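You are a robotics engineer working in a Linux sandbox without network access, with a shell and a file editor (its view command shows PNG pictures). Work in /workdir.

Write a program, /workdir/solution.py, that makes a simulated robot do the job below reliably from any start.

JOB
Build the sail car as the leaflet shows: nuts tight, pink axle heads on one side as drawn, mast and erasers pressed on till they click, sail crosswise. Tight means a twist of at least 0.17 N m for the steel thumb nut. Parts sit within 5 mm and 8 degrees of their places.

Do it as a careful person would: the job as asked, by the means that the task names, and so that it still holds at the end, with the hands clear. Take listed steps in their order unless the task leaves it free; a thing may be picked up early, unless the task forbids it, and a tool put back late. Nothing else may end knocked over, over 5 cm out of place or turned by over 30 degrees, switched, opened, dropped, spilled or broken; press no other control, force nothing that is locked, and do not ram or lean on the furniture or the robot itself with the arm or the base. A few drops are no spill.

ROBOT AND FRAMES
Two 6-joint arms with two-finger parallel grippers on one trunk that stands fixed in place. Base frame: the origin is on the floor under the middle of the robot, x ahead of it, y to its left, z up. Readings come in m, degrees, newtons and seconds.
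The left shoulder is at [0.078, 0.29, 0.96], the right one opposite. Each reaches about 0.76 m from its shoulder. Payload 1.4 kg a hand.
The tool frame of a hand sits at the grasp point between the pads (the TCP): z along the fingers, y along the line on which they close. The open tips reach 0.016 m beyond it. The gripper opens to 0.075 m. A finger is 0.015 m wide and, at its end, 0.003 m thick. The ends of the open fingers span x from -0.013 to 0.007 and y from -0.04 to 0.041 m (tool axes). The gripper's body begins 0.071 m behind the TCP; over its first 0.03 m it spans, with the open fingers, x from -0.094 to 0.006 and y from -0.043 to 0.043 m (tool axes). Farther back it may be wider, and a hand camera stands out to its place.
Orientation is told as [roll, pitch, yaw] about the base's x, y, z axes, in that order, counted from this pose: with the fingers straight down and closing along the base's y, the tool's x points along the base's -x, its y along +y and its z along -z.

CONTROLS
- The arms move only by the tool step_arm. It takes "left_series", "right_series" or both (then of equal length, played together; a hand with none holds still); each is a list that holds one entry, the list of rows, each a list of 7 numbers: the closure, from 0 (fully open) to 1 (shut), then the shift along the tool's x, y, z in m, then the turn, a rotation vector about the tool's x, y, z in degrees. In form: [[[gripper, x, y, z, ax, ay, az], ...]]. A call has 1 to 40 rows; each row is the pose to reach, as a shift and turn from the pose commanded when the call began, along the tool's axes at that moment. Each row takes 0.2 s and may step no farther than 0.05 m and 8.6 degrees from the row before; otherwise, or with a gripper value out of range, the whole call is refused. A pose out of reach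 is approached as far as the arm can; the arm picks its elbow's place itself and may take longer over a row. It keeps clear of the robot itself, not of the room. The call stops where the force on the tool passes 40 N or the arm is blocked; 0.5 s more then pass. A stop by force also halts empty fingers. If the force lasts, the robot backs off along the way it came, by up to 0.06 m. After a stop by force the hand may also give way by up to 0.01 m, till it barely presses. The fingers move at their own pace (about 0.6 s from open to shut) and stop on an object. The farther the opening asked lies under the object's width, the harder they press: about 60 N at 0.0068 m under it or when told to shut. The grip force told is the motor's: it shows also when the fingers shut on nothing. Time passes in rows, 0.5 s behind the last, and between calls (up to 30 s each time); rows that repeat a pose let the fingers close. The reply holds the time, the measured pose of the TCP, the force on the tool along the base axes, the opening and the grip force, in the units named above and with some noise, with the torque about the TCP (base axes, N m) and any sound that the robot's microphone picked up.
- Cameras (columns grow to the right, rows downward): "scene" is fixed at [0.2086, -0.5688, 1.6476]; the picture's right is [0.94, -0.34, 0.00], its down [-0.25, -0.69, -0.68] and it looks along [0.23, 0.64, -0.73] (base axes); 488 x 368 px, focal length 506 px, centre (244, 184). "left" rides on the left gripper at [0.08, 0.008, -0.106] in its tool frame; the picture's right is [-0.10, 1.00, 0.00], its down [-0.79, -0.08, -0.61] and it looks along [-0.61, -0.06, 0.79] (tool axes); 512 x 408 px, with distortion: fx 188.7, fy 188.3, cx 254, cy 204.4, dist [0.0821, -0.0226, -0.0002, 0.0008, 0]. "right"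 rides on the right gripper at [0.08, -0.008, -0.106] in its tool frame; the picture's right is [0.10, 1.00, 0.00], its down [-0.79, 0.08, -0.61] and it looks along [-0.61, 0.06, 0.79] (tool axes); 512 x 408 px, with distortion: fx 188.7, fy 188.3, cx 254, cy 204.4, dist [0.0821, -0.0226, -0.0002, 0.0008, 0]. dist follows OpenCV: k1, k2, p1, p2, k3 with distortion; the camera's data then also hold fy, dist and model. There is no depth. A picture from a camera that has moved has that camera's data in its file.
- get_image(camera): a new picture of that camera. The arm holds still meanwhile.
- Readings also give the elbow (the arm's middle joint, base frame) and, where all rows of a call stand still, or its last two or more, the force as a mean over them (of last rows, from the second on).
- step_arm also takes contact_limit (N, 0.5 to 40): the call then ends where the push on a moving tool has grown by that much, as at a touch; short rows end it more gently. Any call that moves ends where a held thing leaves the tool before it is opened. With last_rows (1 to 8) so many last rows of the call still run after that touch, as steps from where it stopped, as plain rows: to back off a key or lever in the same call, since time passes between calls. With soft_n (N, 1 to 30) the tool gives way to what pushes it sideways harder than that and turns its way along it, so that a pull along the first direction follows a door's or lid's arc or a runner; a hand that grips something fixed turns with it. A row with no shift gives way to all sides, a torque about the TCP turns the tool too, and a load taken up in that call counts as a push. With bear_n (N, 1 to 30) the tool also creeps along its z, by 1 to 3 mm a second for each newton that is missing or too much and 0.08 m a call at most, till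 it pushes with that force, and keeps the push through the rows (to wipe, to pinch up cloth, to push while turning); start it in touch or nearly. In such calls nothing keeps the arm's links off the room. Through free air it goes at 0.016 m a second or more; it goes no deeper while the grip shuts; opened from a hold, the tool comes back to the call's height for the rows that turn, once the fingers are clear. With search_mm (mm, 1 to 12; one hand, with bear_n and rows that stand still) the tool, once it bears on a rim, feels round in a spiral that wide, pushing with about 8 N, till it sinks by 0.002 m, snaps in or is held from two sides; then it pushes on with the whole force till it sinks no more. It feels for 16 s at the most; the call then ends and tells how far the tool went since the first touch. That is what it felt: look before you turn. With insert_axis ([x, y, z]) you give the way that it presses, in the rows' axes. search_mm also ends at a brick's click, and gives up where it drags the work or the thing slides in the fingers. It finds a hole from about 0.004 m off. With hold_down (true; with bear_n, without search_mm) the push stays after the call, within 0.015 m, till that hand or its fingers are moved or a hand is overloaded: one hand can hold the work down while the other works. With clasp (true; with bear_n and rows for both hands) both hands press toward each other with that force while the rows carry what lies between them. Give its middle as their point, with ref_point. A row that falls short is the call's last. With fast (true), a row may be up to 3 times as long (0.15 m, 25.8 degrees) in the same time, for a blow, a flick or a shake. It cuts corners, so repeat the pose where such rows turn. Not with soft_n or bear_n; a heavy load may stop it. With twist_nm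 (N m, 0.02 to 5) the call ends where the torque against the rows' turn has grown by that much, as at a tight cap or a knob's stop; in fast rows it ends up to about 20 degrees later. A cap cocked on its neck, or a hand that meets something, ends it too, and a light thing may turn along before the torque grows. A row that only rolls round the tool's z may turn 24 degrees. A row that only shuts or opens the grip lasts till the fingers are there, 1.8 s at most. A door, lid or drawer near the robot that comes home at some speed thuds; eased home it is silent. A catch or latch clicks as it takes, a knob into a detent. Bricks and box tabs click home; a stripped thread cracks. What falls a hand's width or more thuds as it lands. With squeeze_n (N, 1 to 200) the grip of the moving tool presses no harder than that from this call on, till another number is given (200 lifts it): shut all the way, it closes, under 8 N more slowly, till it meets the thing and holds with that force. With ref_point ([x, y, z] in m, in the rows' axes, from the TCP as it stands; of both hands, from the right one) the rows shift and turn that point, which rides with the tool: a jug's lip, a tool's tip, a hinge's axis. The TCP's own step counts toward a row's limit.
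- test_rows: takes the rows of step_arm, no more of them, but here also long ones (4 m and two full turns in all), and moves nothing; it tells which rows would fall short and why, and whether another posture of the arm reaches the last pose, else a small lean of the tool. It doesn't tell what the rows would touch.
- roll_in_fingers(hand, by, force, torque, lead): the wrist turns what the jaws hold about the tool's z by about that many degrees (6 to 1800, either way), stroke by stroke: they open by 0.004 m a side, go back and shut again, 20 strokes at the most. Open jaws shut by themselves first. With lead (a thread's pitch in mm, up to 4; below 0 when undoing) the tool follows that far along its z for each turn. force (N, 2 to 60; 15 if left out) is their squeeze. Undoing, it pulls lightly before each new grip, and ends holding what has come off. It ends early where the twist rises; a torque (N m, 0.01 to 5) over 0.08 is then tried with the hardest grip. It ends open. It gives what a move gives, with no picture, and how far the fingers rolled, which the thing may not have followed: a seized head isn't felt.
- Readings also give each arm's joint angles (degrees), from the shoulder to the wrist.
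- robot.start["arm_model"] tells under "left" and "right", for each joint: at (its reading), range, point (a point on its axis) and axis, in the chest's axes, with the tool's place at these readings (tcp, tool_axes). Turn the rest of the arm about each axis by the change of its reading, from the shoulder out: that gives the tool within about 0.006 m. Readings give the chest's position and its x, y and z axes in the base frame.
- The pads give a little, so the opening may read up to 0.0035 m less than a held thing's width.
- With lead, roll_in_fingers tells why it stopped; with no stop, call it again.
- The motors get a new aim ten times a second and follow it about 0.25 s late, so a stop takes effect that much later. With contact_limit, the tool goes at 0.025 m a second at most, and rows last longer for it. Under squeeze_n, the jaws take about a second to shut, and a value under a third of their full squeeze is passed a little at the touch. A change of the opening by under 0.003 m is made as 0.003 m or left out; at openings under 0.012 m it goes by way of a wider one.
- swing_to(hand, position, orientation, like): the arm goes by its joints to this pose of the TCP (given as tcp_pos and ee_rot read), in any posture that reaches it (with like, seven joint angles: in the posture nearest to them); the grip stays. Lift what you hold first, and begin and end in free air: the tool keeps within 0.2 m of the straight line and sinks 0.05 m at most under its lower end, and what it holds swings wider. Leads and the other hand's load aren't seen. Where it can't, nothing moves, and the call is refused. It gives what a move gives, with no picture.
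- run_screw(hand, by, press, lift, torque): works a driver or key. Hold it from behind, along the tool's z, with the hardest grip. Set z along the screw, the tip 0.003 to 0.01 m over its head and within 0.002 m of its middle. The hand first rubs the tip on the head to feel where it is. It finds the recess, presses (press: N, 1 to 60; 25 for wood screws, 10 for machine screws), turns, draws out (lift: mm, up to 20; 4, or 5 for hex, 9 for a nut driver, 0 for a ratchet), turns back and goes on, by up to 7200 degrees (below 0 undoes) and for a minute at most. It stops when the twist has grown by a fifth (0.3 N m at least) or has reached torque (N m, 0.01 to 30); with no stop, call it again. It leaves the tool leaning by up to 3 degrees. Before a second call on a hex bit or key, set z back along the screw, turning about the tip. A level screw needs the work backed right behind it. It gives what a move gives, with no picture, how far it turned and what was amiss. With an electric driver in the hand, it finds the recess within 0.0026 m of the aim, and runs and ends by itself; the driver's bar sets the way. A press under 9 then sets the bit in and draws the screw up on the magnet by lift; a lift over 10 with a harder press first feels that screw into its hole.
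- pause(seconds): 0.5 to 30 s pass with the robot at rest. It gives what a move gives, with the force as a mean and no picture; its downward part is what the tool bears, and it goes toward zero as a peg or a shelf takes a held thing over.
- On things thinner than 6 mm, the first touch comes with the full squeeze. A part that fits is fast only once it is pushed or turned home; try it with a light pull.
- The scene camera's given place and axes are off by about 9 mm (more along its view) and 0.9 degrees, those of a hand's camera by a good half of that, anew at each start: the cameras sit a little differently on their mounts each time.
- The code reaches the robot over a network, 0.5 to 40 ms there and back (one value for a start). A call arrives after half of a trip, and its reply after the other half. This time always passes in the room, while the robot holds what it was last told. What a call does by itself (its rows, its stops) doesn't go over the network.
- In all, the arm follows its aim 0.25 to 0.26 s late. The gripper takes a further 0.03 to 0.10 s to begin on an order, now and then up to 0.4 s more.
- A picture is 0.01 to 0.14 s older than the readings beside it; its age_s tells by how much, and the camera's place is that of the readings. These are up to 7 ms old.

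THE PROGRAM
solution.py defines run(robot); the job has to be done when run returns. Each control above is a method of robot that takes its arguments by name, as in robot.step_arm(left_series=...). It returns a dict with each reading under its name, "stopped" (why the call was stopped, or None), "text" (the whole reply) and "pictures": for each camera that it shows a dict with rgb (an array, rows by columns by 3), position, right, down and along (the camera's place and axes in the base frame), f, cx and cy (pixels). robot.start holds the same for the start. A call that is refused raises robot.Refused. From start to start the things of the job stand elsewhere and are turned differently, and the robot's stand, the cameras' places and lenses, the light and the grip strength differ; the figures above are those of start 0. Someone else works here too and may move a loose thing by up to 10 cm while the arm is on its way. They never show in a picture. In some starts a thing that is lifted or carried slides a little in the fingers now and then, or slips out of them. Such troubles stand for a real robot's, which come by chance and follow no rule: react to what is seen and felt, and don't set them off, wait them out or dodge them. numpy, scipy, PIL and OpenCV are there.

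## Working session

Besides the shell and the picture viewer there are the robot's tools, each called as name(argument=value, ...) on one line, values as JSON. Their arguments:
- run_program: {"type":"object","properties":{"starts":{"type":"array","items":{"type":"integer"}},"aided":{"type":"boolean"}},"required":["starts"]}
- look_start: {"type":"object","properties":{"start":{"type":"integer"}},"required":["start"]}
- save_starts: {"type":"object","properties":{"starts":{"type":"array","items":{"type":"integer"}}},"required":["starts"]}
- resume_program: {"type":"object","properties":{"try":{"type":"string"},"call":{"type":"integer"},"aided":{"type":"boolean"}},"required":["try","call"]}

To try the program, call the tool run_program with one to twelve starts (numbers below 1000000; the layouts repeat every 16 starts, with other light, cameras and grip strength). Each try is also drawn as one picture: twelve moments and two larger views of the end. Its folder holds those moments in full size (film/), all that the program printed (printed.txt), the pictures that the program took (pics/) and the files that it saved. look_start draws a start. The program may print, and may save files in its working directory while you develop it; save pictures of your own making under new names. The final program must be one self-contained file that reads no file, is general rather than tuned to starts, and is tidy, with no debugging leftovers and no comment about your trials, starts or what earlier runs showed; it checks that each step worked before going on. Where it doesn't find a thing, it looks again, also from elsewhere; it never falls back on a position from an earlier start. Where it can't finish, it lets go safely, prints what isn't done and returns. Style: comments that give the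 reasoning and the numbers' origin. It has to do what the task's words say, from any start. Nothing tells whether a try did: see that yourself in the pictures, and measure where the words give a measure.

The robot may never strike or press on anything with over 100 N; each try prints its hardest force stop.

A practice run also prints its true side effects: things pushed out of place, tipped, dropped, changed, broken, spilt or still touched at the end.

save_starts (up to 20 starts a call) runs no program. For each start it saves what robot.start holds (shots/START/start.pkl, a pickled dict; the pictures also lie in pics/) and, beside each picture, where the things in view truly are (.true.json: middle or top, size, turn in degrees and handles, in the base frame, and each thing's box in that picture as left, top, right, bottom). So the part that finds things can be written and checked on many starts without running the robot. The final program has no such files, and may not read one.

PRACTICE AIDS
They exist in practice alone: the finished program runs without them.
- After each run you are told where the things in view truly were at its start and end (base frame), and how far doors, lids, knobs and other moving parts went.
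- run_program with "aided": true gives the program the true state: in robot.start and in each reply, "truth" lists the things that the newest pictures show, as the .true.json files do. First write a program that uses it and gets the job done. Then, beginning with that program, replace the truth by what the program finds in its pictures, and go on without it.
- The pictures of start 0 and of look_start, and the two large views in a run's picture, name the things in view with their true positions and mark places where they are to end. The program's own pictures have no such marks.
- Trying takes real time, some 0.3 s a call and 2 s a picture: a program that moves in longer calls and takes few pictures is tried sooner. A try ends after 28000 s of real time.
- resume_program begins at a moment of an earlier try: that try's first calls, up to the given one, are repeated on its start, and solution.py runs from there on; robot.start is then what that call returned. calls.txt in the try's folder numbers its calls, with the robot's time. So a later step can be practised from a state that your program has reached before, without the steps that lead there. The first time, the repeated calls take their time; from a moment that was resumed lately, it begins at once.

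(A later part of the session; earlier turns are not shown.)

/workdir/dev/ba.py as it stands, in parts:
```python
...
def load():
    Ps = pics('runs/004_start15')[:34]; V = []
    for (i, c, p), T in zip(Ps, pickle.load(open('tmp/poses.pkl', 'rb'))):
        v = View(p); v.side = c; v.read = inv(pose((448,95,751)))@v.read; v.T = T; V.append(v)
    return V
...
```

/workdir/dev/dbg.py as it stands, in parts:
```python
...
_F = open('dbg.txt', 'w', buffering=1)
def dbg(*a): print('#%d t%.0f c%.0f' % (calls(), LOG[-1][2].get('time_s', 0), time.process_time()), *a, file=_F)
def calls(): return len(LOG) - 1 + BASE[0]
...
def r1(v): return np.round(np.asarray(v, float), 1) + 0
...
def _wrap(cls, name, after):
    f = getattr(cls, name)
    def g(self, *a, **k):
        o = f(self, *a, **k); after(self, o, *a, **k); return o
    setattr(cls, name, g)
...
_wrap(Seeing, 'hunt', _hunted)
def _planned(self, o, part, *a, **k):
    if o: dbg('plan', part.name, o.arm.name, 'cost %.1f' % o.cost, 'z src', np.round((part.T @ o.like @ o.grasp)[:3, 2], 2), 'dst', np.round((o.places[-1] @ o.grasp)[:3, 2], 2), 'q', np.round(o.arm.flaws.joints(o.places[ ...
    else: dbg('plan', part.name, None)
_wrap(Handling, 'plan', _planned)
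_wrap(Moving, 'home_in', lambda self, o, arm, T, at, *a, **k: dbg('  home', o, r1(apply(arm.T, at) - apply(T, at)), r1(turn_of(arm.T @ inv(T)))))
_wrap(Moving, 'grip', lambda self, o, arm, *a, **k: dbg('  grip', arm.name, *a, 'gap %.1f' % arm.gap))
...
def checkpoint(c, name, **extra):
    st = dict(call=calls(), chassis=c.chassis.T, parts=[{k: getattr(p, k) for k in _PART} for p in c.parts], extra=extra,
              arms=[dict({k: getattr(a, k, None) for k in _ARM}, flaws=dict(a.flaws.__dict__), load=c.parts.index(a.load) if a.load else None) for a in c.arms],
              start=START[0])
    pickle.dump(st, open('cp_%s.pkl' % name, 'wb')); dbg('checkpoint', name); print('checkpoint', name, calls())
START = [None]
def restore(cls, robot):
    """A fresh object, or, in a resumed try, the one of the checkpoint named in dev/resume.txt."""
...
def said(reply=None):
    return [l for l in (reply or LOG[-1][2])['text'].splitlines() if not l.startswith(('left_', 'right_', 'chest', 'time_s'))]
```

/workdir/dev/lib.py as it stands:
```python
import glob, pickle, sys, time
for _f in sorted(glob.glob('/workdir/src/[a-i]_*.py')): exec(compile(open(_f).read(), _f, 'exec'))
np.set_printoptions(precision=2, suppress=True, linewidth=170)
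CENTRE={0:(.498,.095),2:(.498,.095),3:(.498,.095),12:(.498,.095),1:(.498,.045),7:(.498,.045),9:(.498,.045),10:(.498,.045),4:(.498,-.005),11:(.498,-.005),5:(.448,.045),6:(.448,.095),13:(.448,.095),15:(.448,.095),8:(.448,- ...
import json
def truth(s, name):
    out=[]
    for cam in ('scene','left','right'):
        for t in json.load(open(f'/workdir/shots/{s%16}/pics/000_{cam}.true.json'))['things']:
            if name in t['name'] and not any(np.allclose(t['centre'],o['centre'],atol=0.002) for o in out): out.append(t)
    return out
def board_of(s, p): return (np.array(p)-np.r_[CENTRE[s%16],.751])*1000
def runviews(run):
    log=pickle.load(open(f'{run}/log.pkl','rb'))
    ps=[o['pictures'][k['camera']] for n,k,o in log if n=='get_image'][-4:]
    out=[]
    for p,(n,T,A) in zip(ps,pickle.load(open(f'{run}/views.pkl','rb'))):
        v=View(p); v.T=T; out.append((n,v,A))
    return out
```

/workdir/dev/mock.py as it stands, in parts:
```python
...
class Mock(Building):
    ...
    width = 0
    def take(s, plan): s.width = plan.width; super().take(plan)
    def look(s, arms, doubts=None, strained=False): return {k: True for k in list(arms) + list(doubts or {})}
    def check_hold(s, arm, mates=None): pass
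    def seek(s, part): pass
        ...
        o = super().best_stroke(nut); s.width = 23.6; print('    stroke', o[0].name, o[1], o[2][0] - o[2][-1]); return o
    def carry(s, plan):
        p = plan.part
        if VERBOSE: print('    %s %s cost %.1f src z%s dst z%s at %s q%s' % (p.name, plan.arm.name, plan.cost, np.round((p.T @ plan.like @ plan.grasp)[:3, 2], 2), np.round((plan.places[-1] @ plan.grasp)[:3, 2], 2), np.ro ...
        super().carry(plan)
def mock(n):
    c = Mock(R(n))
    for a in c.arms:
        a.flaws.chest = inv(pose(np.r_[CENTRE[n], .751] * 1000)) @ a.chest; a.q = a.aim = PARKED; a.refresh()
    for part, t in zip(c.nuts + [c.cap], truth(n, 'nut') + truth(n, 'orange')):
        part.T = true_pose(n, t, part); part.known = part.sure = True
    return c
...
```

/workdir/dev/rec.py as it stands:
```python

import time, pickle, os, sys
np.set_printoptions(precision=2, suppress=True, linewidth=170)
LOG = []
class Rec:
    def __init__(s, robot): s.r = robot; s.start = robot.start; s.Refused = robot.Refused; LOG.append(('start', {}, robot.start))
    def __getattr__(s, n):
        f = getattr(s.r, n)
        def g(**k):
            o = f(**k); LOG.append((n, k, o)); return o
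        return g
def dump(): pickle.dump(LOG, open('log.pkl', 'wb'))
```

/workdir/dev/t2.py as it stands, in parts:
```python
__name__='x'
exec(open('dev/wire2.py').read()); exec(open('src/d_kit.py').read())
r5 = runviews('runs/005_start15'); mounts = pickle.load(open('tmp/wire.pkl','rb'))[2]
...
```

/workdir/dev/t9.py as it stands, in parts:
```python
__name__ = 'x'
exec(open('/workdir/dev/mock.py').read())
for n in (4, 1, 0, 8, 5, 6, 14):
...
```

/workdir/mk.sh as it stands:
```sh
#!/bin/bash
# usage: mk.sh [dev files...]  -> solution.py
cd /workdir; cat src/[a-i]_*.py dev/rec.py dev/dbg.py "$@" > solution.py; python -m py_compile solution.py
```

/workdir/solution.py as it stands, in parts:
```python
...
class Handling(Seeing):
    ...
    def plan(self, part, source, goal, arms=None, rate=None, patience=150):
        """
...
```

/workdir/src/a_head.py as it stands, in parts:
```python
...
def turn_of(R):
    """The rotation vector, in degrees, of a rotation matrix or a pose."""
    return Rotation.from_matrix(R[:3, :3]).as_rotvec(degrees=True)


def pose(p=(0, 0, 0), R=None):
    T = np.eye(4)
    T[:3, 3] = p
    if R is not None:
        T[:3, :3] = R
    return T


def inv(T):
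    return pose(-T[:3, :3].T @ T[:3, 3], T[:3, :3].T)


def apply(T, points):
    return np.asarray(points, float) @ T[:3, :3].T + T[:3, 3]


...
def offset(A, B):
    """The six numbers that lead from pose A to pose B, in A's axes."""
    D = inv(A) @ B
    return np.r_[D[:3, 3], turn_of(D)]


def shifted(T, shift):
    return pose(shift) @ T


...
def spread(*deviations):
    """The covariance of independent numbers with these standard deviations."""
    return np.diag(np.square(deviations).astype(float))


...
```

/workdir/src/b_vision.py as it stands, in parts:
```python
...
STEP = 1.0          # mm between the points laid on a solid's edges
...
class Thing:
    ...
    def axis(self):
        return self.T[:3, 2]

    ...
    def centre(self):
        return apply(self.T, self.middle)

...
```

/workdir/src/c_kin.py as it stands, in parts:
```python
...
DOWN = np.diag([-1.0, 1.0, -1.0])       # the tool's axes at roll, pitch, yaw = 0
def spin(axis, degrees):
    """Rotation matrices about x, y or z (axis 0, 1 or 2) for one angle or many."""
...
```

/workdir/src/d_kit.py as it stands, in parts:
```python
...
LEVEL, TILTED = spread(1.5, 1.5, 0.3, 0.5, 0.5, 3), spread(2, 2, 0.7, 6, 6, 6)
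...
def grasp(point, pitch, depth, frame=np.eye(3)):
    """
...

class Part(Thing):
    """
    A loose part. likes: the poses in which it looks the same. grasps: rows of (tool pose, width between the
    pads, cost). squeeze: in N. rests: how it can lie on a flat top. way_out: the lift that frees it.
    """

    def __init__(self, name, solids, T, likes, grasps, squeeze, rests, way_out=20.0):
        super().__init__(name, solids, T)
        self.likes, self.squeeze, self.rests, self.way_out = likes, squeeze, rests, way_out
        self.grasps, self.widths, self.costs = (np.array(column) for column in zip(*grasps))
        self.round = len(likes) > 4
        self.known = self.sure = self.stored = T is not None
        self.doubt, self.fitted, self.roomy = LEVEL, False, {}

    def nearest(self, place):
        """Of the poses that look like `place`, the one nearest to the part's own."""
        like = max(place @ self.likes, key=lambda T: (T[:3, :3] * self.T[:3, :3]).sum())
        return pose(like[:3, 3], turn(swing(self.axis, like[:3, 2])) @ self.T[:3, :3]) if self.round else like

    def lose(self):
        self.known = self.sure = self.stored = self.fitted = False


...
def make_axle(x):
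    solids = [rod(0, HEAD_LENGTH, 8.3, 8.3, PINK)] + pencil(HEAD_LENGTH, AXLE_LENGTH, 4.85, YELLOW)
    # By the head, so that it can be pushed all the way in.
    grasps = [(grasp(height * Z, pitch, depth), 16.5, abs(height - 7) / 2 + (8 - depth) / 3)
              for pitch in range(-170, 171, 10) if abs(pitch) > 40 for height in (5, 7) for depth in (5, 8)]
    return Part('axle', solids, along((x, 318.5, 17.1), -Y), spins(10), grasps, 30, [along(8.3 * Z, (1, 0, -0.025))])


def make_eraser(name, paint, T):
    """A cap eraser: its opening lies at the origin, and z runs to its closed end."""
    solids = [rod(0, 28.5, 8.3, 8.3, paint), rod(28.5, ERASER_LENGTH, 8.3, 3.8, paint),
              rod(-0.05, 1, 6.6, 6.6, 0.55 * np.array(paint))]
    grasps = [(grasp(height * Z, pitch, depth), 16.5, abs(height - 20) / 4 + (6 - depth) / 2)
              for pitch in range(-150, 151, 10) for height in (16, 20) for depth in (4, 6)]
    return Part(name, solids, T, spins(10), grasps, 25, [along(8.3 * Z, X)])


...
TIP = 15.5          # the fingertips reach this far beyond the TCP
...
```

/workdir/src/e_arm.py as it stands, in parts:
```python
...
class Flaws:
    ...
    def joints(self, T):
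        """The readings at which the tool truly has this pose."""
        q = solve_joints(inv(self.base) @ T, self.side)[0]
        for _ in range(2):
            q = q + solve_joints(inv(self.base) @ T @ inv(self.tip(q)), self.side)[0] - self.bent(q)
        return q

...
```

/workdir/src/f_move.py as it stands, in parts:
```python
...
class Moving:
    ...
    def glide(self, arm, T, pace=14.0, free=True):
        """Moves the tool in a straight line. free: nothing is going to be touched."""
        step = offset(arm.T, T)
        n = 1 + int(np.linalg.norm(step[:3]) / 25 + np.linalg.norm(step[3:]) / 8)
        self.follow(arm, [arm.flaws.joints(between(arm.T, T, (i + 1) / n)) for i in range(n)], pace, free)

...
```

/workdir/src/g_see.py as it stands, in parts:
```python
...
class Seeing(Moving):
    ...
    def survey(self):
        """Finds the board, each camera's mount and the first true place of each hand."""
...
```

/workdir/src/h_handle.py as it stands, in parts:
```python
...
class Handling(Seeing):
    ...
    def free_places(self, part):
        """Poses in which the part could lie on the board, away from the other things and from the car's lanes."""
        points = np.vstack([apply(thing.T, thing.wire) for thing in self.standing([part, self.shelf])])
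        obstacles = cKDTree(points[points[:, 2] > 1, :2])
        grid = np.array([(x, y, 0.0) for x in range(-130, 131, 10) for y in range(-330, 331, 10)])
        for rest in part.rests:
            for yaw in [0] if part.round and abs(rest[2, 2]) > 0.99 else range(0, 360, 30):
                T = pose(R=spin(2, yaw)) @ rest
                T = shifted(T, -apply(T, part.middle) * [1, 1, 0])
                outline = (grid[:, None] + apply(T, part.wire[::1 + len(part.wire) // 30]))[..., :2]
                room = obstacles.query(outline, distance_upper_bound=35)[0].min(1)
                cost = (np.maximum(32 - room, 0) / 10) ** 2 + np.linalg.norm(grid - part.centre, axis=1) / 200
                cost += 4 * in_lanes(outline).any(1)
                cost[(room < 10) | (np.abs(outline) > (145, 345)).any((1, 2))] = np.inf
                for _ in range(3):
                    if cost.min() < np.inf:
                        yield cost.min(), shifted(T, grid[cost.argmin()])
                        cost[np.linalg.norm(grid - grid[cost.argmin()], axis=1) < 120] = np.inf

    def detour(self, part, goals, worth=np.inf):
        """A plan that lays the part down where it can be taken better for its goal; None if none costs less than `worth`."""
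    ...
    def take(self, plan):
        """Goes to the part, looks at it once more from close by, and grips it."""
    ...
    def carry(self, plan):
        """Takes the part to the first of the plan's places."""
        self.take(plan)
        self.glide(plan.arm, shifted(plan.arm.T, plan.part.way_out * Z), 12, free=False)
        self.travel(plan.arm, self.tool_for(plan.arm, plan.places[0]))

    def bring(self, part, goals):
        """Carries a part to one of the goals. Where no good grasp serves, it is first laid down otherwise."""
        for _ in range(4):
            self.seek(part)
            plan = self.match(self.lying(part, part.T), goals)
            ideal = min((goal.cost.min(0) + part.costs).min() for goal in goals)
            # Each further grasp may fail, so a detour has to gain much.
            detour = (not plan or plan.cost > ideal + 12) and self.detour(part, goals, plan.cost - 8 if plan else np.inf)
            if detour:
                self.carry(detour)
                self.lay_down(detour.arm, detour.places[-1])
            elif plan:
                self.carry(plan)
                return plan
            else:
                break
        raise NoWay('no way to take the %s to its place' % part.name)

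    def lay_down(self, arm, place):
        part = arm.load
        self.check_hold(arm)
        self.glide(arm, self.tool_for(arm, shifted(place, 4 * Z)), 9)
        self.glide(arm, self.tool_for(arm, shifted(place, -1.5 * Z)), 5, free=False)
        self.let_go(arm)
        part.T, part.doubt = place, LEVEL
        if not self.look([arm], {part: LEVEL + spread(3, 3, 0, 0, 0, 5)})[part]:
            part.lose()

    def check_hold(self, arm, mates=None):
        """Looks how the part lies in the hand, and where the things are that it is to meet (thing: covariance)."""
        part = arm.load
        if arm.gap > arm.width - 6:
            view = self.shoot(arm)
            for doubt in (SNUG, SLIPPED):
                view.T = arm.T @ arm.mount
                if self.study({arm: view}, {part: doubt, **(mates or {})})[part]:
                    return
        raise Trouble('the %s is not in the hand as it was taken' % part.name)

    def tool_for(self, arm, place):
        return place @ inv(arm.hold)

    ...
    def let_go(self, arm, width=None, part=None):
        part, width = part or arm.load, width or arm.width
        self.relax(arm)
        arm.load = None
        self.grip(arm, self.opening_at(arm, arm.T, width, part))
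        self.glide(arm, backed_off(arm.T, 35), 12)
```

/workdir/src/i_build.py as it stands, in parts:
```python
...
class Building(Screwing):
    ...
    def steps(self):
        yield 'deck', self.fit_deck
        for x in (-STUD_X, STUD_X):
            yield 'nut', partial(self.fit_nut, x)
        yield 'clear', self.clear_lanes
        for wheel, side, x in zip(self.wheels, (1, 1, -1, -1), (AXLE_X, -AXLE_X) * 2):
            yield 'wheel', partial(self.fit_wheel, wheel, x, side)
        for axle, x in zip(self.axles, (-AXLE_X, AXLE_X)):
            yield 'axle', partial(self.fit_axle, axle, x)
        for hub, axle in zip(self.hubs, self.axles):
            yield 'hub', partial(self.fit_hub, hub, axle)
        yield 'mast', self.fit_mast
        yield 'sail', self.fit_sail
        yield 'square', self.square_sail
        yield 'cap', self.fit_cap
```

```bash
cd /workdir; python - <<'E'
p='src/d_kit.py'; s=open(p).read()
s=s.replace('''class Part(Thing):''','''def bite(height, pitch, depth):
    """A grasp across a rod along z. The pads reach `depth` past its axis, and cover it evenly round that height."""
    R = spin(1, -pitch) @ DOWN
    corners = np.array([(7.2, 0, 0), (7.2, 0, TIP), (-5.2, 0, TIP), (-18.5, 0, 0)]) @ R.T
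    past = corners[:, 0] * np.sign(R[0, 2])
    past += depth - past.max()
    ends = [a + (b - a) * u / (u - v) for a, b, u, v in zip(corners, np.roll(corners, 1, 0), past, np.roll(past, 1))
            if (u > 0) != (v > 0)]
    return pose(height * Z - np.mean(ends, 0), R)


class Part(Thing):''')
s=s.replace('''    grasps = [(grasp(height * Z, pitch, depth), 16.5, abs(height - 7) / 2 + (8 - depth) / 3)
              for pitch in range(-170, 171, 10) if abs(pitch) > 40 for height in (5, 7) for depth in (5, 8)]''',
'''    grasps = [(bite(height, pitch, depth), 16.5, abs(height - 7) / 2 + (8 - depth) / 3)
              for pitch in range(-140, 141, 10) if abs(pitch) > 30 for height in (4, 7) for depth in (5, 8)]''')
s=s.replace('''    grasps = [(grasp(height * Z, pitch, depth), 16.5, abs(height - 20) / 4 + (6 - depth) / 2)
              for pitch in range(-150, 151, 10) for height in (16, 20) for depth in (4, 6)]''',
'''    grasps = [(bite(height, pitch, depth), 16.5, abs(height - 19) / 4 + (5.5 - depth) / 1.5)
              for pitch in range(-140, 141, 10) if abs(pitch) > 30 for height in (15, 19) for depth in (3.5, 5.5)]''')
open(p,'w').write(s)

p='src/h_handle.py'; s=open(p).read()
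s=s.replace('''        grid = np.array([(x, y, 0.0) for x in range(-130, 131, 10) for y in range(-330, 331, 10)])
''','''        grid = np.array([(x, y, 0.0) for x in range(-130, 131, 10) for y in range(-330, 331, 10)])
        if part is self.sail and part.axis[2] > 0.98:
            yield from ((-2, part.T @ pose(R=spin(2, yaw))) for yaw in range(-75, 76, 15) if yaw)
''')
s=s.replace('''            if detour:
                self.carry(detour)
                self.lay_down(detour.arm, detour.places[-1])
''','''            if detour:
                self.go_round(detour)
''')
a=s.index("    def lay_down"); b=s.index("    def check_hold")
s=s[:a]+'''    def go_round(self, plan):
        """Lays the part down at the plan's place; one that is only to be turned is turned as it stands."""
        arm, part, place = plan.arm, plan.part, plan.places[-1]
        if np.linalg.norm(place[:3, 3] - part.p) < 0.1:
            self.take(plan)
            place = pose(part.p, place[:3, :3])
            self.glide(arm, self.tool_for(arm, place), free=False)
        else:
            self.carry(plan)
            self.check_hold(arm)
            self.glide(arm, self.tool_for(arm, shifted(place, 4 * Z)), 9)
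            self.glide(arm, self.tool_for(arm, shifted(place, -1.5 * Z)), 5, free=False)
        self.let_go(arm)
        part.T, part.doubt = place, LEVEL
        if not self.look([arm], {part: LEVEL + spread(3, 3, 0, 0, 0, 5)})[part]:
            part.lose()

'''+s[b:]
open(p,'w').write(s)
p='src/i_build.py'; s=open(p).read()
s=s.replace('''                self.carry(plan)
                self.lay_down(plan.arm, plan.places[-1])
''','''                self.go_round(plan)
''')
s=s.replace("zip(self.hubs, self.axles)","zip(self.hubs[::-1], self.axles)")
open(p,'w').write(s)
s=open('dev/mock.py').read()
s=s.replace("    def carry(s, plan):","    def take(s, plan):\n        s.width = plan.width").replace("super().carry(plan)","super().take(plan)").replace("    def take(s, plan): s.width = plan.width; super().take(plan)\n","")
open('dev/mock.py','w').write(s)
E
timeout 580 python dev/mock.py "[0,4,14]" hub,mast,sail,square,cap,clear,axle | grep -v ' cpu [0-2]\.'
```

```text
LAYOUT 0 (0.498, 0.095)
    stroke left 0 230
    stroke left 10 210
    mast eraser right cost 1.2 src z[ 0.49 -0.11 -0.87] dst z[ 0.43  0.25 -0.87] at [-104.  -81.    8.] q[ 46.  35. 112.   4.  98.  14.] g [12.  0. 24.]
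    axle left cost 2.6 src z[ 0.17  0.   -0.98] dst z[-0.17  0.   -0.98] at [-58.  72.  26.] q[ 13.  47.  85.  58.  88. 103.] g [8. 0. 9.]
    axle left cost 2.7 src z[ 0.34  0.   -0.94] dst z[ 0.34  0.   -0.94] at [58. 72. 26.] q[ 13.  46.  90.  25.  94. 102.] g [8. 0. 9.]
    hub eraser right cost 11.1 src z[-0.    0.77 -0.64] dst z[ 0.41  0.77 -0.49] at [-58. -60.  26.] q[ 37.  39. 131. -48.  68. -60.] g [12.  0. 26.]
    axle left cost 12.3 src z[-0.   -0.64 -0.77] dst z[-0.   -0.64 -0.77] at [-58.  72.  26.] q[ -1.  46. 105.  30.  50.  89.] g [7. 0. 1.]
    press deg/N 0.76 0.61
    hub eraser right cost 11.9 src z[-0.    0.5  -0.87] dst z[ 0.44  0.5  -0.75] at [ 58. -60.  26.] q[ 24.  54.  91.  -4.  74. 112.] g [-13.   0.  20.]
    axle left cost 12.5 src z[ 0.   -0.64 -0.77] dst z[ 0.   -0.64 -0.77] at [58. 72. 26.] q[-1. 68. 59. 53. 50. 89.] g [7. 0. 1.]
    press deg/N 0.72 0.61
    mast right cost 7.1 src z[ 0.81  0.3  -0.5 ] dst z[ 0.66  0.56 -0.5 ] at [102.   0.  16.] q[35. 58. 67. -5. 86. -2.] g [-3.  0. 81.]
    press deg/N 1.08 False
    sail right cost 3.3 src z[ 0.26  0.72 -0.64] dst z[ 0.59  0.49 -0.64] at [ 120. -275.    0.] q[  6.  46.  88.   2.  65. -23.] g [-2. -6. 75.]
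    sail right cost 3.6 src z[ 0.6   0.72 -0.34] dst z[ 0.16  0.93 -0.34] at [103.   0.  76.] q[ 26.  65.  47.  10.  40. -25.] g [-1. -8. 73.]
    mast eraser left cost 4.5 src z[ 0.56  0.32 -0.77] dst z[ 0.72 -0.26 -0.64] at [103.   0. 151.] q[21. 35. 85. 11. 91.  1.] g [-10.   0.  19.]
    press deg/N 0.95 False
total cpu 15 sim 476
LAYOUT 4 (0.498, -0.005)
    stroke right 10 210
    stroke right 35 130
    mast eraser left cost 1.3 src z[ 0.31 -0.14 -0.94] dst z[ 0.3  -0.17 -0.94] at [-104.  -99.    8.] q[52. 54. 73. 34. 97. 21.] g [12.  0. 23.]
    axle left cost 2.5 src z[-0.26 -0.64 -0.72] dst z[ 0.26 -0.64 -0.72] at [-58.  72.  26.] q[ 26.  31. 123. -10.  63. -62.] g [-9.  0.  1.]
    axle left cost 2.3 src z[ 0.26 -0.64 -0.72] dst z[ 0.38 -0.64 -0.66] at [58. 72. 26.] q[ 21.  46. 101.  -8.  63. -69.] g [-9.  0.  1.]
    hub eraser right cost 11.0 src z[-0.    0.64 -0.77] dst z[ 0.01  0.64 -0.77] at [-58. -60.  26.] q[ 12.  45. 107.  18.  51. 105.] g [-12.   0.  17.]
    axle left cost 14.7 src z[ 0.01 -0.64 -0.77] dst z[ 0.01 -0.64 -0.77] at [-58.  72.  26.] q[ 14.  46. 107.  16.  51. 108.] g [7. 0. 1.]
    press deg/N 0.62 0.58
    hub eraser right cost 10.3 src z[-0.    0.5  -0.87] dst z[ 0.16  0.5  -0.85] at [ 58. -60.  26.] q[ 11.  57.  77.  30.  63. 102.] g [-13.   0.  20.]
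    axle left cost 13.1 src z[ 0.   -0.64 -0.77] dst z[ 0.   -0.64 -0.77] at [58. 72. 26.] q[ 11.  67.  61.  42.  51. 104.] g [7. 0. 1.]
    press deg/N 0.76 0.59
    mast right cost 5.0 src z[ 0.63  0.11 -0.77] dst z[ 0.56  0.32 -0.77] at [102.   0.  16.] q[28. 58. 55. 27. 89. -1.] g [-3.  0. 82.]
    press deg/N 0.71 False
    sail right cost 8.4 src z[ 0.26  0.72 -0.64] dst z[ 0.26  0.72 -0.64] at [102.   0.  76.] q[ 21.  58.  46.  38.  55. -36.] g [-2. -6. 75.]
    mast eraser right cost 4.7 src z[ 0.56 -0.32 -0.77] dst z[ 0.66  0.38 -0.64] at [103.   0. 151.] q[28. 43. 70. 17. 89. -1.] g [-10.   0.  19.]
    press deg/N 0.94 False
total cpu 28 sim 472
LAYOUT 14 (0.448, 0.145)
    stroke left 0 230
    stroke left 0 220
    axle left cost 2.2 src z[ 0.17  0.   -0.98] dst z[-0.17  0.   -0.98] at [-58.  72.  26.] q[  8.  36. 105.  49.  89.  97.] g [8. 0. 9.]
    axle left cost 2.3 src z[ 0.34  0.   -0.94] dst z[-0.  0. -1.] at [58. 72. 26.] q[ 6. 49. 80. 51. 90. 96.] g [8. 0. 9.]
    hub eraser right cost 10.8 src z[-0.    0.77 -0.64] dst z[ 0.41  0.77 -0.49] at [-58. -60.  26.] q[ 48.  39. 132. -51.  78. -54.] g [12.  0. 26.]
    axle left cost 12.1 src z[-0.   -0.64 -0.77] dst z[-0.   -0.64 -0.77] at [-58.  72.  26.] q[-10.  41. 115.  32.  51.  77.] g [7. 0. 1.]
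    press deg/N 0.71 0.59
    hub eraser right cost 12.8 src z[-0.    0.5  -0.87] dst z[ 0.42  0.5  -0.76] at [ 58. -60.  26.] q[ 42.  50.  88.   2.  85. -54.] g [14.  0. 23.]
    axle left cost 12.7 src z[-0.01 -0.64 -0.77] dst z[-0.01 -0.64 -0.77] at [58. 72. 26.] q[-7. 60. 77. 51. 51. 81.] g [7. 0. 1.]
    press deg/N 0.84 0.6
    mast left cost 4.3 src z[ 0.56 -0.32 -0.77] dst z[ 0.6  -0.22 -0.77] at [102.   0.  16.] q[17. 34. 97.  9. 88. -2.] g [-3.  0. 82.]
    press deg/N 0.7 False
    sail left cost 3.9 src z[ 0.16 -0.89 -0.42] dst z[ 0.16 -0.89 -0.42] at [102.   0.  76.] q[  2.  42.  80.  34.  28. -63.] g [ 1. -7. 73.]
    mast eraser left cost 12.2 src z[ 0.46 -0.48 -0.75] dst z[ 0.49  0.59 -0.64] at [102.   0. 151.] q[ 37.  51.  65.  60. 140. -95.] g [13.  0. 24.]
    press deg/N 0.96 False
total cpu 40 sim 438
```

```bash
cd /workdir; python - <<'E'
s=open('dev/dbg.py').read()
a=s.index("def _planned"); b=s.index("_wrap(Moving, 'home_in'")
s=s[:a]+'''def _before(cls, name, before):
    f = getattr(cls, name)
    def g(self, *a, **k):
        before(self, *a, **k); return f(self, *a, **k)
    setattr(cls, name, g)
def _taking(self, o):
    dbg('TAKE', o.part.name, o.arm.name, 'cost %.1f' % o.cost, 'z src', np.round((o.part.T @ o.like @ o.grasp)[:3, 2], 2), 'dst', np.round((o.places[-1] @ o.grasp)[:3, 2], 2), 'at', r1(o.places[-1][:3, 3]), 'g', r1(o.grasp[:3, 3]), 'q', np.round(o.arm.flaws.joints(o.places[-1] @ o.grasp)))
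_before(Handling, 'take', _taking)
def _called(self, o, control, **k):
    extra = [l for l in said(o) if 'joints allow' not in l and not l.startswith('truth')]
    if extra: dbg('   said', extra)
_wrap(Moving, 'call', _called)
_wrap(Fitting, 'short_of', lambda self, o, arm, place, way: dbg('  short %s %.1f' % (arm.name[0], o), r1(arm.load.p - place[:3, 3]), r1(turn_of(arm.load.T @ inv(place))), 'lag', r1(arm.aim - arm.q), 'gap %.1f' % arm.gap))
_wrap(Screwing, 'twist', lambda self, o, arm, nut: dbg('  twist %.2f' % o, 'lag', np.round(arm.aim - arm.q, 2), r1(apply(inv(arm.T), nut.p)), 'gap %.1f' % arm.gap))
_wrap(Screwing, 'sweep', lambda self, o, arm, opening, poses, **k: dbg('  sweep', opening, len(poses), r1(offset(poses[-1], arm.T)), 'gap %.1f' % arm.gap))
_wrap(Screwing, 'best_stroke', lambda self, o, nut: dbg('stroke', o[0].name, o[1], o[2][[0, -1]]))
_wrap(Fitting, 'press', lambda self, o, *a: dbg('pressed', o, self.heard))
'''+s[b:]
s=s.replace("print('#%d t%.0f c%.0f' % (calls(), LOG[-1][2].get('time_s', 0), time.process_time())","print('#%d t%.0f c%.0f' % (calls(), next(l[2]['time_s'] for l in LOG[::-1] if 'time_s' in l[2]), time.process_time())")
s=s.replace("dbg('checkpoint', name); print('checkpoint', name, calls())","dbg('checkpoint', name)")
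open('dev/dbg.py','w').write(s)
E
cat > dev/e10.py <<'E'
import re, traceback
def my_start():
    m = re.findall(r'start(\d+)', os.getcwd()); return int(m[-1]) if m else None
def run(robot):
    robot = Rec(robot)
    try:
        c, extra = restore(Building, robot)
        layout = None
        if extra is None:
            c.survey()
            for p in c.nuts + [c.cap]: c.seek(p)
            checkpoint(c, 'found', step=-1)
            layout = min(range(16), key=lambda n: np.linalg.norm(c.cap.centre[:2] - CAPS[n]))
        jobs = extra['jobs'] if extra else JOBS[layout]
        dbg('cwd', os.getcwd(), layout, jobs)
        for i, (name, step) in enumerate(c.steps()):
            if name in jobs and i > (extra['step'] if extra else -1):
                dbg('=== STEP', i, name)
                step()
                checkpoint(c, '%d' % i, step=i, jobs=jobs)
        print('done')
    except Exception as e:
        dbg(traceback.format_exc()); print('FAILED', repr(e))
        for a in c.arms: robot.get_image(camera=a.name)
    finally:
        dump()
CAPS = [(-15,-75),(40,75),(53,-79),(50,-112),(-79,-78),(-87,-73),(75,120),(-48,-86),(98,79),(145,-67),(75,77),(23,-66),(84,-148),(163,-27),(-115,-4),(115,59)]
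NUTS, LOW, TOP = ('deck', 'nut'), ('deck', 'clear', 'wheel', 'axle', 'hub'), ('mast', 'sail', 'square', 'cap')
JOBS = {13: NUTS, 4: LOW, 0: TOP, 8: TOP}
E
./mk.sh dev/e10.py
```

```text
(no output)
```

run_program(starts=[29,20,16,24])

```text
start 29: the program ran to its end; ended at 160 s after 109 calls; force stops 0; side effects: none; picture: runs/014_start29/film.png
truly, at the start (base frame, m): yellow axle pencil middle [0.328, 0.335, 0.768], turned -13.0 degrees; blue car wheel middle [0.448, 0.285, 0.776], turned 0.0 degrees; blue car wheel middle [0.423, -0.095, 0.776], turned 0.0 degrees; yellow axle pencil middle [0.568, 0.335, 0.768], turned -13.0 degrees; blue car wheel middle [0.448, 0.365, 0.776], turned 0.0 degrees; blue car wheel middle [0.423, -0.175, 0.776], turned 0.0 degrees; green car deck middle [0.333, -0.16, 0.763], turned 0.0 degrees; striped card sail middle [0.568, -0.18, 0.788], turned -90.0 degrees; white hub eraser middle [0.498, -0.095, 0.759], turned 90.0 degrees; white hub eraser middle [0.498, -0.175, 0.759], turned 90.0 degrees; steel thumb nut middle [0.301, 0.022, 0.758], turned -169.0 degrees; steel thumb nut middle [0.267, 0.119, 0.747], turned -119.0 degrees; purple mast pencil middle [0.568, -0.075, 0.832], turned -90.0 degrees; orange mast eraser middle [0.611, 0.068, 0.754], turned 14.0 degrees; car chassis middle [0.465, 0.095, 0.784], turned -90.0 degrees; sail car kit board middle [0.448, 0.095, 0.759], turned -90.0 degrees
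truly, at the end (base frame, m): yellow axle pencil middle [0.328, 0.335, 0.768], turned -13.0 degrees; blue car wheel middle [0.448, 0.285, 0.776], turned 0.0 degrees; blue car wheel middle [0.423, -0.095, 0.776], turned 0.0 degrees; yellow axle pencil middle [0.568, 0.335, 0.768], turned -13.0 degrees; blue car wheel middle [0.448, 0.365, 0.776], turned 0.0 degrees; blue car wheel middle [0.423, -0.175, 0.776], turned 0.0 degrees; green car deck middle [0.448, 0.096, 0.787], turned 90.0 degrees; striped card sail middle [0.568, -0.18, 0.788], turned -90.0 degrees; white hub eraser middle [0.498, -0.095, 0.759], turned 90.0 degrees; white hub eraser middle [0.498, -0.175, 0.759], turned 90.0 degrees; steel thumb nut middle [0.301, 0.022, 0.758], turned -169.0 degrees; steel thumb nut middle [0.318, 0.155, 0.758], turned -89.0 degrees; purple mast pencil middle [0.568, -0.075, 0.832], turned -90.0 degrees; orange mast eraser middle [0.611, 0.068, 0.754], turned 14.0 degrees; sail car kit board middle [0.448, 0.095, 0.759], turned -90.0 degrees; car chassis middle [0.465, 0.095, 0.784], turned -90.0 degrees
FAILED NoWay('no way to take the nut to its place')

start 20: the program ran to its end; ended at 202 s after 155 calls; force stops 0; side effects: car axle0 is still touched; picture: runs/014_start20/film.png
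truly, at the start (base frame, m): yellow axle pencil middle [0.378, 0.235, 0.768], turned -12.0 degrees; blue car wheel middle [0.498, 0.185, 0.776], turned 0.0 degrees; blue car wheel middle [0.473, -0.195, 0.776], turned 0.0 degrees; yellow axle pencil middle [0.618, 0.235, 0.768], turned -12.0 degrees; blue car wheel middle [0.498, 0.265, 0.776], turned 0.0 degrees; blue car wheel middle [0.473, -0.275, 0.776], turned 0.0 degrees; green car deck middle [0.383, -0.26, 0.763], turned 0.0 degrees; striped card sail middle [0.618, -0.28, 0.788], turned -90.0 degrees; white hub eraser middle [0.548, -0.195, 0.759], turned 90.0 degrees; white hub eraser middle [0.548, -0.275, 0.759], turned 90.0 degrees; steel thumb nut middle [0.378, 0.034, 0.758], turned 76.0 degrees; steel thumb nut middle [0.373, -0.12, 0.758], turned 90.0 degrees; purple mast pencil middle [0.618, -0.175, 0.832], turned -90.0 degrees; orange mast eraser middle [0.419, -0.084, 0.759], turned 159.0 degrees; car chassis middle [0.515, -0.005, 0.784], turned -90.0 degrees; sail car kit board middle [0.498, -0.005, 0.759], turned -90.0 degrees
truly, at the end (base frame, m): yellow axle pencil middle [0.44, 0.021, 0.778], turned -17.0 degrees; blue car wheel middle [0.554, 0.043, 0.776], turned 0.0 degrees; blue car wheel middle [0.554, -0.052, 0.776], turned 0.0 degrees; yellow axle pencil middle [0.618, 0.235, 0.768], turned -13.0 degrees; blue car wheel middle [0.439, 0.041, 0.777], turned -130.0 degrees; blue car wheel middle [0.441, -0.052, 0.78], turned 4.0 degrees; green car deck middle [0.497, -0.004, 0.788], turned -89.0 degrees; striped card sail middle [0.618, -0.28, 0.788], turned -90.0 degrees; white hub eraser middle [0.548, -0.195, 0.759], turned 90.0 degrees; white hub eraser middle [0.548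, -0.275, 0.759], turned 90.0 degrees; steel thumb nut middle [0.378, 0.034, 0.758], turned 76.0 degrees; steel thumb nut middle [0.373, -0.12, 0.758], turned 90.0 degrees; purple mast pencil middle [0.618, -0.175, 0.832], turned -90.0 degrees; orange mast eraser middle [0.378, -0.076, 0.759], turned 150.0 degrees; car chassis middle [0.515, -0.005, 0.784], turned -89.0 degrees; sail car kit board middle [0.498, -0.005, 0.759], turned -90.0 degrees
FAILED Trouble('the axle sticks on its way')

start 16: the program ran to its end; ended at 97 s after 89 calls; force stops 0; side effects: car mast is still touched; picture: runs/014_start16/film.png
truly, at the start (base frame, m): yellow axle pencil middle [0.378, 0.335, 0.768], turned -13.0 degrees; blue car wheel middle [0.498, 0.285, 0.776], turned 0.0 degrees; blue car wheel middle [0.473, -0.095, 0.776], turned 0.0 degrees; yellow axle pencil middle [0.618, 0.335, 0.768], turned -13.0 degrees; blue car wheel middle [0.498, 0.365, 0.776], turned 0.0 degrees; blue car wheel middle [0.473, -0.175, 0.776], turned 0.0 degrees; green car deck middle [0.383, -0.16, 0.763], turned 0.0 degrees; striped card sail middle [0.618, -0.18, 0.788], turned -90.0 degrees; white hub eraser middle [0.548, -0.095, 0.759], turned 90.0 degrees; white hub eraser middle [0.548, -0.175, 0.759], turned 90.0 degrees; steel thumb nut middle [0.357, 0.118, 0.758], turned -87.0 degrees; steel thumb nut middle [0.339, 0.057, 0.752], turned 176.0 degrees; purple mast pencil middle [0.618, -0.075, 0.832], turned -90.0 degrees; orange mast eraser middle [0.483, 0.02, 0.759], turned 169.0 degrees; car chassis middle [0.515, 0.095, 0.784], turned -90.0 degrees; sail car kit board middle [0.498, 0.095, 0.759], turned -90.0 degrees
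truly, at the end (base frame, m): yellow axle pencil middle [0.378, 0.335, 0.768], turned -13.0 degrees; blue car wheel middle [0.498, 0.285, 0.776], turned 0.0 degrees; blue car wheel middle [0.473, -0.095, 0.776], turned 0.0 degrees; yellow axle pencil middle [0.618, 0.335, 0.768], turned -13.0 degrees; blue car wheel middle [0.473, -0.175, 0.776], turned 0.0 degrees; green car deck middle [0.383, -0.16, 0.763], turned 0.0 degrees; striped card sail middle [0.618, -0.18, 0.788], turned -90.0 degrees; white hub eraser middle [0.548, -0.095, 0.759], turned 90.0 degrees; white hub eraser middle [0.548, -0.175, 0.759], turned 90.0 degrees; steel thumb nut middle [0.357, 0.118, 0.758], turned -87.0 degrees; steel thumb nut middle [0.339, 0.057, 0.752], turned 176.0 degrees; purple mast pencil middle [0.606, 0.091, 0.864], turned -93.0 degrees; orange mast eraser middle [0.483, 0.02, 0.759], turned 169.0 degrees; car chassis middle [0.516, 0.095, 0.784], turned -90.0 degrees; sail car kit board middle [0.498, 0.095, 0.759], turned -90.0 degrees; sail car leaflet middle [0.818, 0.004, 0.873], turned -91.0 degrees
FAILED Trouble('the mast does not go in')

start 24: the program ran to its end; ended at 60 s after 41 calls; force stops 0; side effects: car mast is still touched; picture: runs/014_start24/film.png
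truly, at the start (base frame, m): yellow axle pencil middle [0.328, 0.235, 0.768], turned -12.0 degrees; blue car wheel middle [0.448, 0.185, 0.776], turned 0.0 degrees; blue car wheel middle [0.423, -0.195, 0.776], turned 0.0 degrees; yellow axle pencil middle [0.568, 0.235, 0.768], turned -12.0 degrees; blue car wheel middle [0.448, 0.265, 0.776], turned 0.0 degrees; blue car wheel middle [0.423, -0.275, 0.776], turned 0.0 degrees; green car deck middle [0.333, -0.26, 0.763], turned 0.0 degrees; striped card sail middle [0.568, -0.28, 0.788], turned -90.0 degrees; white hub eraser middle [0.498, -0.195, 0.759], turned 90.0 degrees; white hub eraser middle [0.498, -0.275, 0.759], turned 90.0 degrees; steel thumb nut middle [0.303, 0.077, 0.758], turned 131.0 degrees; steel thumb nut middle [0.323, -0.12, 0.758], turned 90.0 degrees; purple mast pencil middle [0.568, -0.175, 0.832], turned -90.0 degrees; orange mast eraser middle [0.546, 0.073, 0.759], turned 158.0 degrees; car chassis middle [0.465, -0.005, 0.784], turned -90.0 degrees; sail car kit board middle [0.448, -0.005, 0.759], turned -90.0 degrees
truly, at the end (base frame, m): yellow axle pencil middle [0.328, 0.235, 0.768], turned -13.0 degrees; blue car wheel middle [0.448, 0.185, 0.776], turned 0.0 degrees; blue car wheel middle [0.423, -0.195, 0.776], turned 0.0 degrees; yellow axle pencil middle [0.568, 0.235, 0.768], turned -13.0 degrees; blue car wheel middle [0.448, 0.265, 0.776], turned 0.0 degrees; blue car wheel middle [0.423, -0.275, 0.776], turned 0.0 degrees; green car deck middle [0.333, -0.26, 0.763], turned 0.0 degrees; striped card sail middle [0.568, -0.28, 0.788], turned -90.0 degrees; white hub eraser middle [0.498, -0.195, 0.759], turned 90.0 degrees; white hub eraser middle [0.498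, -0.275, 0.759], turned 90.0 degrees; steel thumb nut middle [0.303, 0.077, 0.758], turned 132.0 degrees; steel thumb nut middle [0.323, -0.12, 0.758], turned 90.0 degrees; purple mast pencil middle [0.553, -0.003, 0.851], turned -72.0 degrees; orange mast eraser middle [0.546, 0.073, 0.759], turned 158.0 degrees; car chassis middle [0.466, -0.005, 0.784], turned -90.0 degrees; sail car kit board middle [0.448, -0.005, 0.759], turned -90.0 degrees
FAILED Trouble('stopped in row 3 (right hand): the arm was blocked; the commanded pose is now the measured one')
```

```bash
cd /workdir; ls -d runs/014*
```

```text
runs/014_start16
runs/014_start20
runs/014_start24
runs/014_start29
```

```bash
cd /workdir; cut -c1-210 runs/014_start24/dbg.txt | tail -42; echo; cut -c1-210 runs/014_start16/dbg.txt | grep -A48 'STEP'
```

```text
#9 t16 c7 L3 l 0.76 n2488 x[-1.   1.3 -0.1  0.2 -0.1 -0.1]
#9 t16 c9 hunt nut True 0.90 [-145.2   82.     7.1] [ 0. -0.  1.] True
#12 t22 c9 L4 r 0.76 n2792 x[-0.3 -0.2  0.6  0.2 -0.1 -0.1]
#12 t22 c11 hunt nut True 0.98 [-125.2 -114.9    7.1] [-0. -0.  1.] True
#15 t30 c11 L5 l 0.71 n1686 x[ 2.9  7.1  1.3 -0.3  0.1  0. ]
#15 t30 c13 hunt mast eraser True 0.77 [98.2 78.1  8.3] [-0.93  0.37 -0.  ] False
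#15 t30 c13 checkpoint found
#15 t30 c13 cwd /workdir/runs/014_start24 8 ('mast', 'sail', 'square', 'cap')
#15 t30 c13 === STEP 12 mast
#15 t30 c13 TAKE mast right cost 4.3 z src [ 0.63  0.11 -0.77] dst [ 0.56  0.32 -0.77] at [102.5   0.   16. ] g [-2.9  0.  82.2] q [30. 46. 77. 17. 87.  0.]
#18 t37 c13 L6 r 0.86 n1596 x[ 0.6  1.2  0.5 -0.4  0.3  0. ] | mast 0.83 n142 x[-0.1  0.3  0.   0.   0.   0. ] p[ 119.9 -169.8    0. ] z[0. 0. 1.]
#20 t39 c13   home True [ 0.1  0.4 -0.3] [-0.1  0.1  0.1]
#24 t43 c13   home False [0.4 0.8 0.5] [-0.1 -0.1  0.1]
#25 t44 c13   grip right 0 40 gap 9.2
#28 t48 c14 L7 r 0.87 n1185 x[-1.6 -2.  -0.4  0.1  0.  -0.3] | mast 0.73 n76 x[ 0.3  0.3  0.2 -0.3 -1.6  0.3] p[105.3   1.9  40. ] z[-0.02 -0.02  1.  ] | chassis 0.85 n342 x[ 0.  -0.1  0.   0.   0.   0.1] p[ 0.
#30 t50 c14   home True [-0.1  0.6  0.4] [0.  0.1 0.1]
#31 t51 c14   short r 11.3 [ 1.5  1.4 11.3] [ 0.2 -0.3  0. ] lag [-0.1  0.3  0.3 -0.2  0.   0.1] gap 9.2
#31 t51 c14   short r 11.3 [ 1.5  1.4 11.3] [ 0.2 -0.3  0. ] lag [-0.1  0.3  0.3 -0.2  0.   0.1] gap 9.2
#32 t52 c14   short r 2.0 [2.4 1.6 2. ] [ 0.3 -0.3  0.1] lag [ 0.   0.4  0.8 -0.6  0.1  0.1] gap 9.2
#33 t53 c14   short r 2.2 [2.2 1.9 2.2] [ 0.2 -0.4  0.1] lag [ 0.   0.3  0.8 -0.7  0.2  0.1] gap 9.2
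#33 t53 c14   short r 2.2 [2.2 1.9 2.2] [ 0.2 -0.4  0.1] lag [ 0.   0.3  0.8 -0.7  0.2  0.1] gap 9.2
#34 t54 c14   short r 1.9 [1.8 1.5 1.9] [ 0.2 -0.4  0. ] lag [ 0.   1.1  0.6  2.6 -0.1  0. ] gap 9.2
#35 t55 c14   short r 0.6 [1.  0.9 0.6] [-0.1 -0.1  0.1] lag [ 0.   2.   1.8  4.1 -0.2  0.1] gap 9.2
#36 t56 c14   short r -0.8 [ 0.2  0.2 -0.8] [0.  0.1 0.1] lag [0.1 3.3 2.4 6.  0.  0.1] gap 9.2
#37 t58 c14   short r -1.6 [-0.3  0.  -1.6] [-0.1  0.1  0. ] lag [ 0.   4.5  3.2  7.8 -0.1  0. ] gap 9.2
#38 t59 c14    said ['stops so far: 1', 'stopped in row 3 (right hand): the arm was blocked; the commanded pose is now the measured one']
#39 t60 c14    said ['stops so far: 1']
#39 t60 c14 Traceback (most recent call last):
  File "solution.py", line 2232, in run
    step()
    ~~~~^^
  File "solution.py", line 2063, in fit_mast
    clicked = self.press(arm, place, -Z)
  File "solution.py", line 2162, in g
    o = f(self, *a, **k); after(self, o, *a, **k); return o
  File "solution.py", line 1834, in press
    self.send({each: list(np.linspace(each.aim, aim, 4)[1:]) for each, aim in aims.items()})
    ~~~~~~~~~^^^^^^^^^^^^^^^^^^^^^^^^^^^^^^^^^^^^^^^^^^^^^^^^^^^^^^^^^^^^^^^^^^^^^^^^^^^^^^^
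  File "solution.py", line 1168, in send
    raise Trouble(reply['stopped'])
<run_path>.Trouble: stopped in row 3 (right hand): the arm was blocked; the commanded pose is now the measured one


#13 t24 c13 === STEP 12 mast
#13 t24 c13 TAKE mast left cost 7.1 z src [ 0.81 -0.3  -0.5 ] dst [ 0.81 -0.3  -0.5 ] at [102.5   0.   16. ] g [-3.4  0.  81.1] q [ 22.  38. 104. -25.  94.   3.]
#15 t28 c13 L6 l 0.79 n1035 x[-1.2  3.4  0.2 -0.3  0.1  0.3] | mast 0.77 n151 x[-0.6  0.2  0.1  0.  -0.1  0. ] p[ 119.5 -169.7    0.1] z[0. 0. 1.]
#16 t30 c13   home True [-0.9  0.3 -0.2] [-0.1 -0.1  0. ]
#20 t33 c13   home False [ 0.5 -0.2  0.9] [-0.1 -0.1 -0.1]
#21 t34 c13   grip left 0 40 gap 9.5
#24 t38 c14 L7 l 0.80 n903 x[ 0.8 -1.7  0.6  0.1  0.2  0. ] | mast 0.70 n101 x[-0.9  0.  -0.3 -0.1 -1.3  0.2] p[105.3  -1.6  38.2] z[-0.02  0.    1.  ] | chassis 0.78 n242 x[ 0.   0.1  0.   0.   0.  -0.1] p[-0.
#25 t40 c14   home True [0.2 0.1 1.4] [-0.3  0.1  0.2]
#26 t41 c14   short l 14.6 [ 1.3 -1.9 14.6] [-0.1 -0.3  0. ] lag [ 0.   0.8  0.3 -0.8  0.  -0.4] gap 9.4
#28 t42 c14 L8 l 0.81 n963 x[ 0.7  0.   0.2  0.  -0.1  0. ] | mast 0.69 n96 x[ 0.3  0.  -0.2  0.   0.8  0. ] p[100.8   1.5  31.4] z[ 0.02 -0.01  1.  ]
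#32 t46 c14   home False [ 1.3 -0.6  2.1] [ 0.1  0.2 -0.3]
#33 t47 c14   short l 15.8 [ 4.7 -2.2 15.8] [-0.2 -0.9 -0.1] lag [0.  0.6 0.4 0.  0.2 0.3] gap 9.4
#35 t49 c14 L9 l 0.81 n961 x[0.8 0.  0.3 0.  0.1 0. ] | mast 0.76 n109 x[-0.1  0.  -0.1  0.  -0.3 -0.1] p[102.2   1.5  32.2] z[0. 0. 1.]
#37 t50 c14   home True [-0.3 -0.4  0.1] [-0.1  0.1 -0.1]
#38 t52 c14   short l 15.8 [ 4.6 -0.8 15.8] [-0.3 -0.9 -0.1] lag [0.2 0.7 0.2 0.  0.4 0. ] gap 9.4
#40 t53 c14 L10 l 0.81 n929 x[ 0.   1.8  0.2 -0.1 -0.1 -0.1] | mast 0.66 n101 x[-0.2 -0.1  0.   0.  -1.  -0.1] p[104.6   1.3  33.7] z[-0.01  0.    1.  ]
#44 t56 c15   home False [-0.7  0.2  0. ] [-0.1 -0.4  0.1]
#45 t58 c15   short l 14.3 [ 1.9 -0.5 14.3] [-0.2 -0.5 -0.1] lag [ 0.1  0.8 -0.5 -0.1 -0.1 -0.1] gap 9.4
#47 t59 c15 L11 l 0.82 n962 x[ 0.2  0.9 -0.2  0.  -0.1  0. ] | mast 0.72 n96 x[ 0.3  0.  -0.2  0.   0.8  0. ] p[100.9   1.9  31.9] z[ 0.02 -0.01  1.  ]
#51 t62 c15   home False [-0.8  0.6 -0.1] [ 0.3  0.7 -0.1]
#52 t64 c15   short l 14.1 [ 1.2 -0.8 14.1] [-0.1 -0.2 -0.1] lag [ 0.   0.7  0.3 -0.8  0.2  0. ] gap 9.4
#54 t65 c15 L12 l 0.81 n962 x[ 0.3  1.3  0.  -0.2 -0.1 -0.1] | mast 0.75 n108 x[ 0.   0.  -0.1  0.   0.2 -0.1] p[101.5   1.2  32.4] z[0.01 0.   1.  ]
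#56 t67 c15   home True [-0.2  0.4 -0.1] [ 0.1  0.4 -0.1]
#57 t69 c15   short l 15.9 [ 4.6 -2.1 15.9] [-0.5 -1.1 -0.1] lag [0.2 0.7 0.  0.4 0.4 0. ] gap 9.4
#59 t70 c15 L13 l 0.80 n960 x[-0.2 -0.6 -0.2  0.  -0.1  0. ] | mast 0.78 n106 x[ 0.1  0.  -0.1  0.   0.3  0. ] p[100.8   1.6  32.8] z[0.01 0.   1.  ]
#61 t72 c15   home True [ 0.  -0.1 -0.2] [ 0.4  0.4 -0.1]
#62 t73 c15   short l 15.5 [ 4.3  0.3 15.5] [-0.3 -0.9  0.1] lag [0.1 0.7 0.2 0.1 0.  0.2] gap 9.4
#64 t75 c15 L14 l 0.80 n948 x[ 0.1  0.8  0.  -0.1 -0.1  0. ] | mast 0.76 n108 x[ 0.1  0.  -0.1  0.   0.1  0. ] p[102.9   1.6  32.3] z[0. 0. 1.]
#65 t76 c15   home True [-0.4  0.  -1. ] [ 0.2  0.3 -0.1]
#66 t77 c15   short l 15.6 [ 5.5 -1.  15.6] [-0.3 -1.   0.1] lag [ 0.   0.7  0.1  0.2 -0.1  0.1] gap 9.4
#68 t78 c16 L15 l 0.80 n944 x[ 0.1 -0.7  0.   0.   0.   0. ] | mast 0.71 n102 x[ 0.1  0.  -0.1  0.   0.2  0. ] p[100.6   2.4  33.3] z[0. 0. 1.]
#68 t78 c16   home True [ 0.1  0.4 -1.1] [0.2 0.2 0.1]
#69 t80 c16   short l 13.6 [ 0.3  1.6 13.6] [-0.1 -0.4 -0.2] lag [ 0.   0.6  0.2 -0.5 -0.1  0.1] gap 9.4
#71 t82 c16 L16 l 0.80 n946 x[ 0.1  1.4 -0.1  0.   0.   0. ] | mast 0.72 n111 x[ 0.1  0.  -0.1  0.   0.   0. ] p[102.3   2.5  32.2] z[0. 0. 1.]
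#72 t82 c16   home True [ 0.3  0.3 -0.4] [0.2 0.1 0.1]
#73 t84 c16   short l 15.5 [ 4.7 -0.9 15.5] [-0.3 -0.9 -0.1] lag [ 0.1  0.6  0.2  0.1 -0.1  0.1] gap 9.4
#75 t86 c16 L17 l 0.79 n938 x[-0.3  1.7 -0.1 -0.1 -0.1  0. ] | mast 0.76 n109 x[ 0.4  0.  -0.1  0.   1.   0. ] p[101.6   0.1  32.6] z[ 0.01 -0.01  1.  ]
#79 t89 c16   home False [-0.1 -0.8  1.1] [0.1 0.7 0.1]
#80 t90 c16   short l 15.2 [ 3.2 -1.6 15.2] [ 0.  -0.7  0. ] lag [ 0.1  0.6  0.3 -0.3 -0.2  0. ] gap 9.4
#82 t92 c16 L18 l 0.80 n914 x[-0.2  0.2 -0.2 -0.1  0.   0. ] | mast 0.76 n116 x[ 0.1  0.  -0.1  0.   0.3  0. ] p[102.8  -1.5  32.6] z[0.01 0.   1.  ]
#86 t95 c16   home False [ 1.4 -1.3  2.1] [-0.1 -0.1 -0.1]
#87 t96 c16   short l 15.3 [ 3.5 -3.2 15.3] [-0.2 -0.7  0. ] lag [ 0.   0.8  0.1 -0.1  0.   0. ] gap 9.4
#87 t96 c16 Traceback (most recent call last):
  File "solution.py", line 2232, in run
    step()
    ~~~~^^
  File "solution.py", line 2061, in fit_mast
    self.enter(arm, place, -Z, rim, 0 * Z, 0.6)
    ~~~~~~~~~~^^^^^^^^^^^^^^^^^^^^^^^^^^^^^^^^^
```

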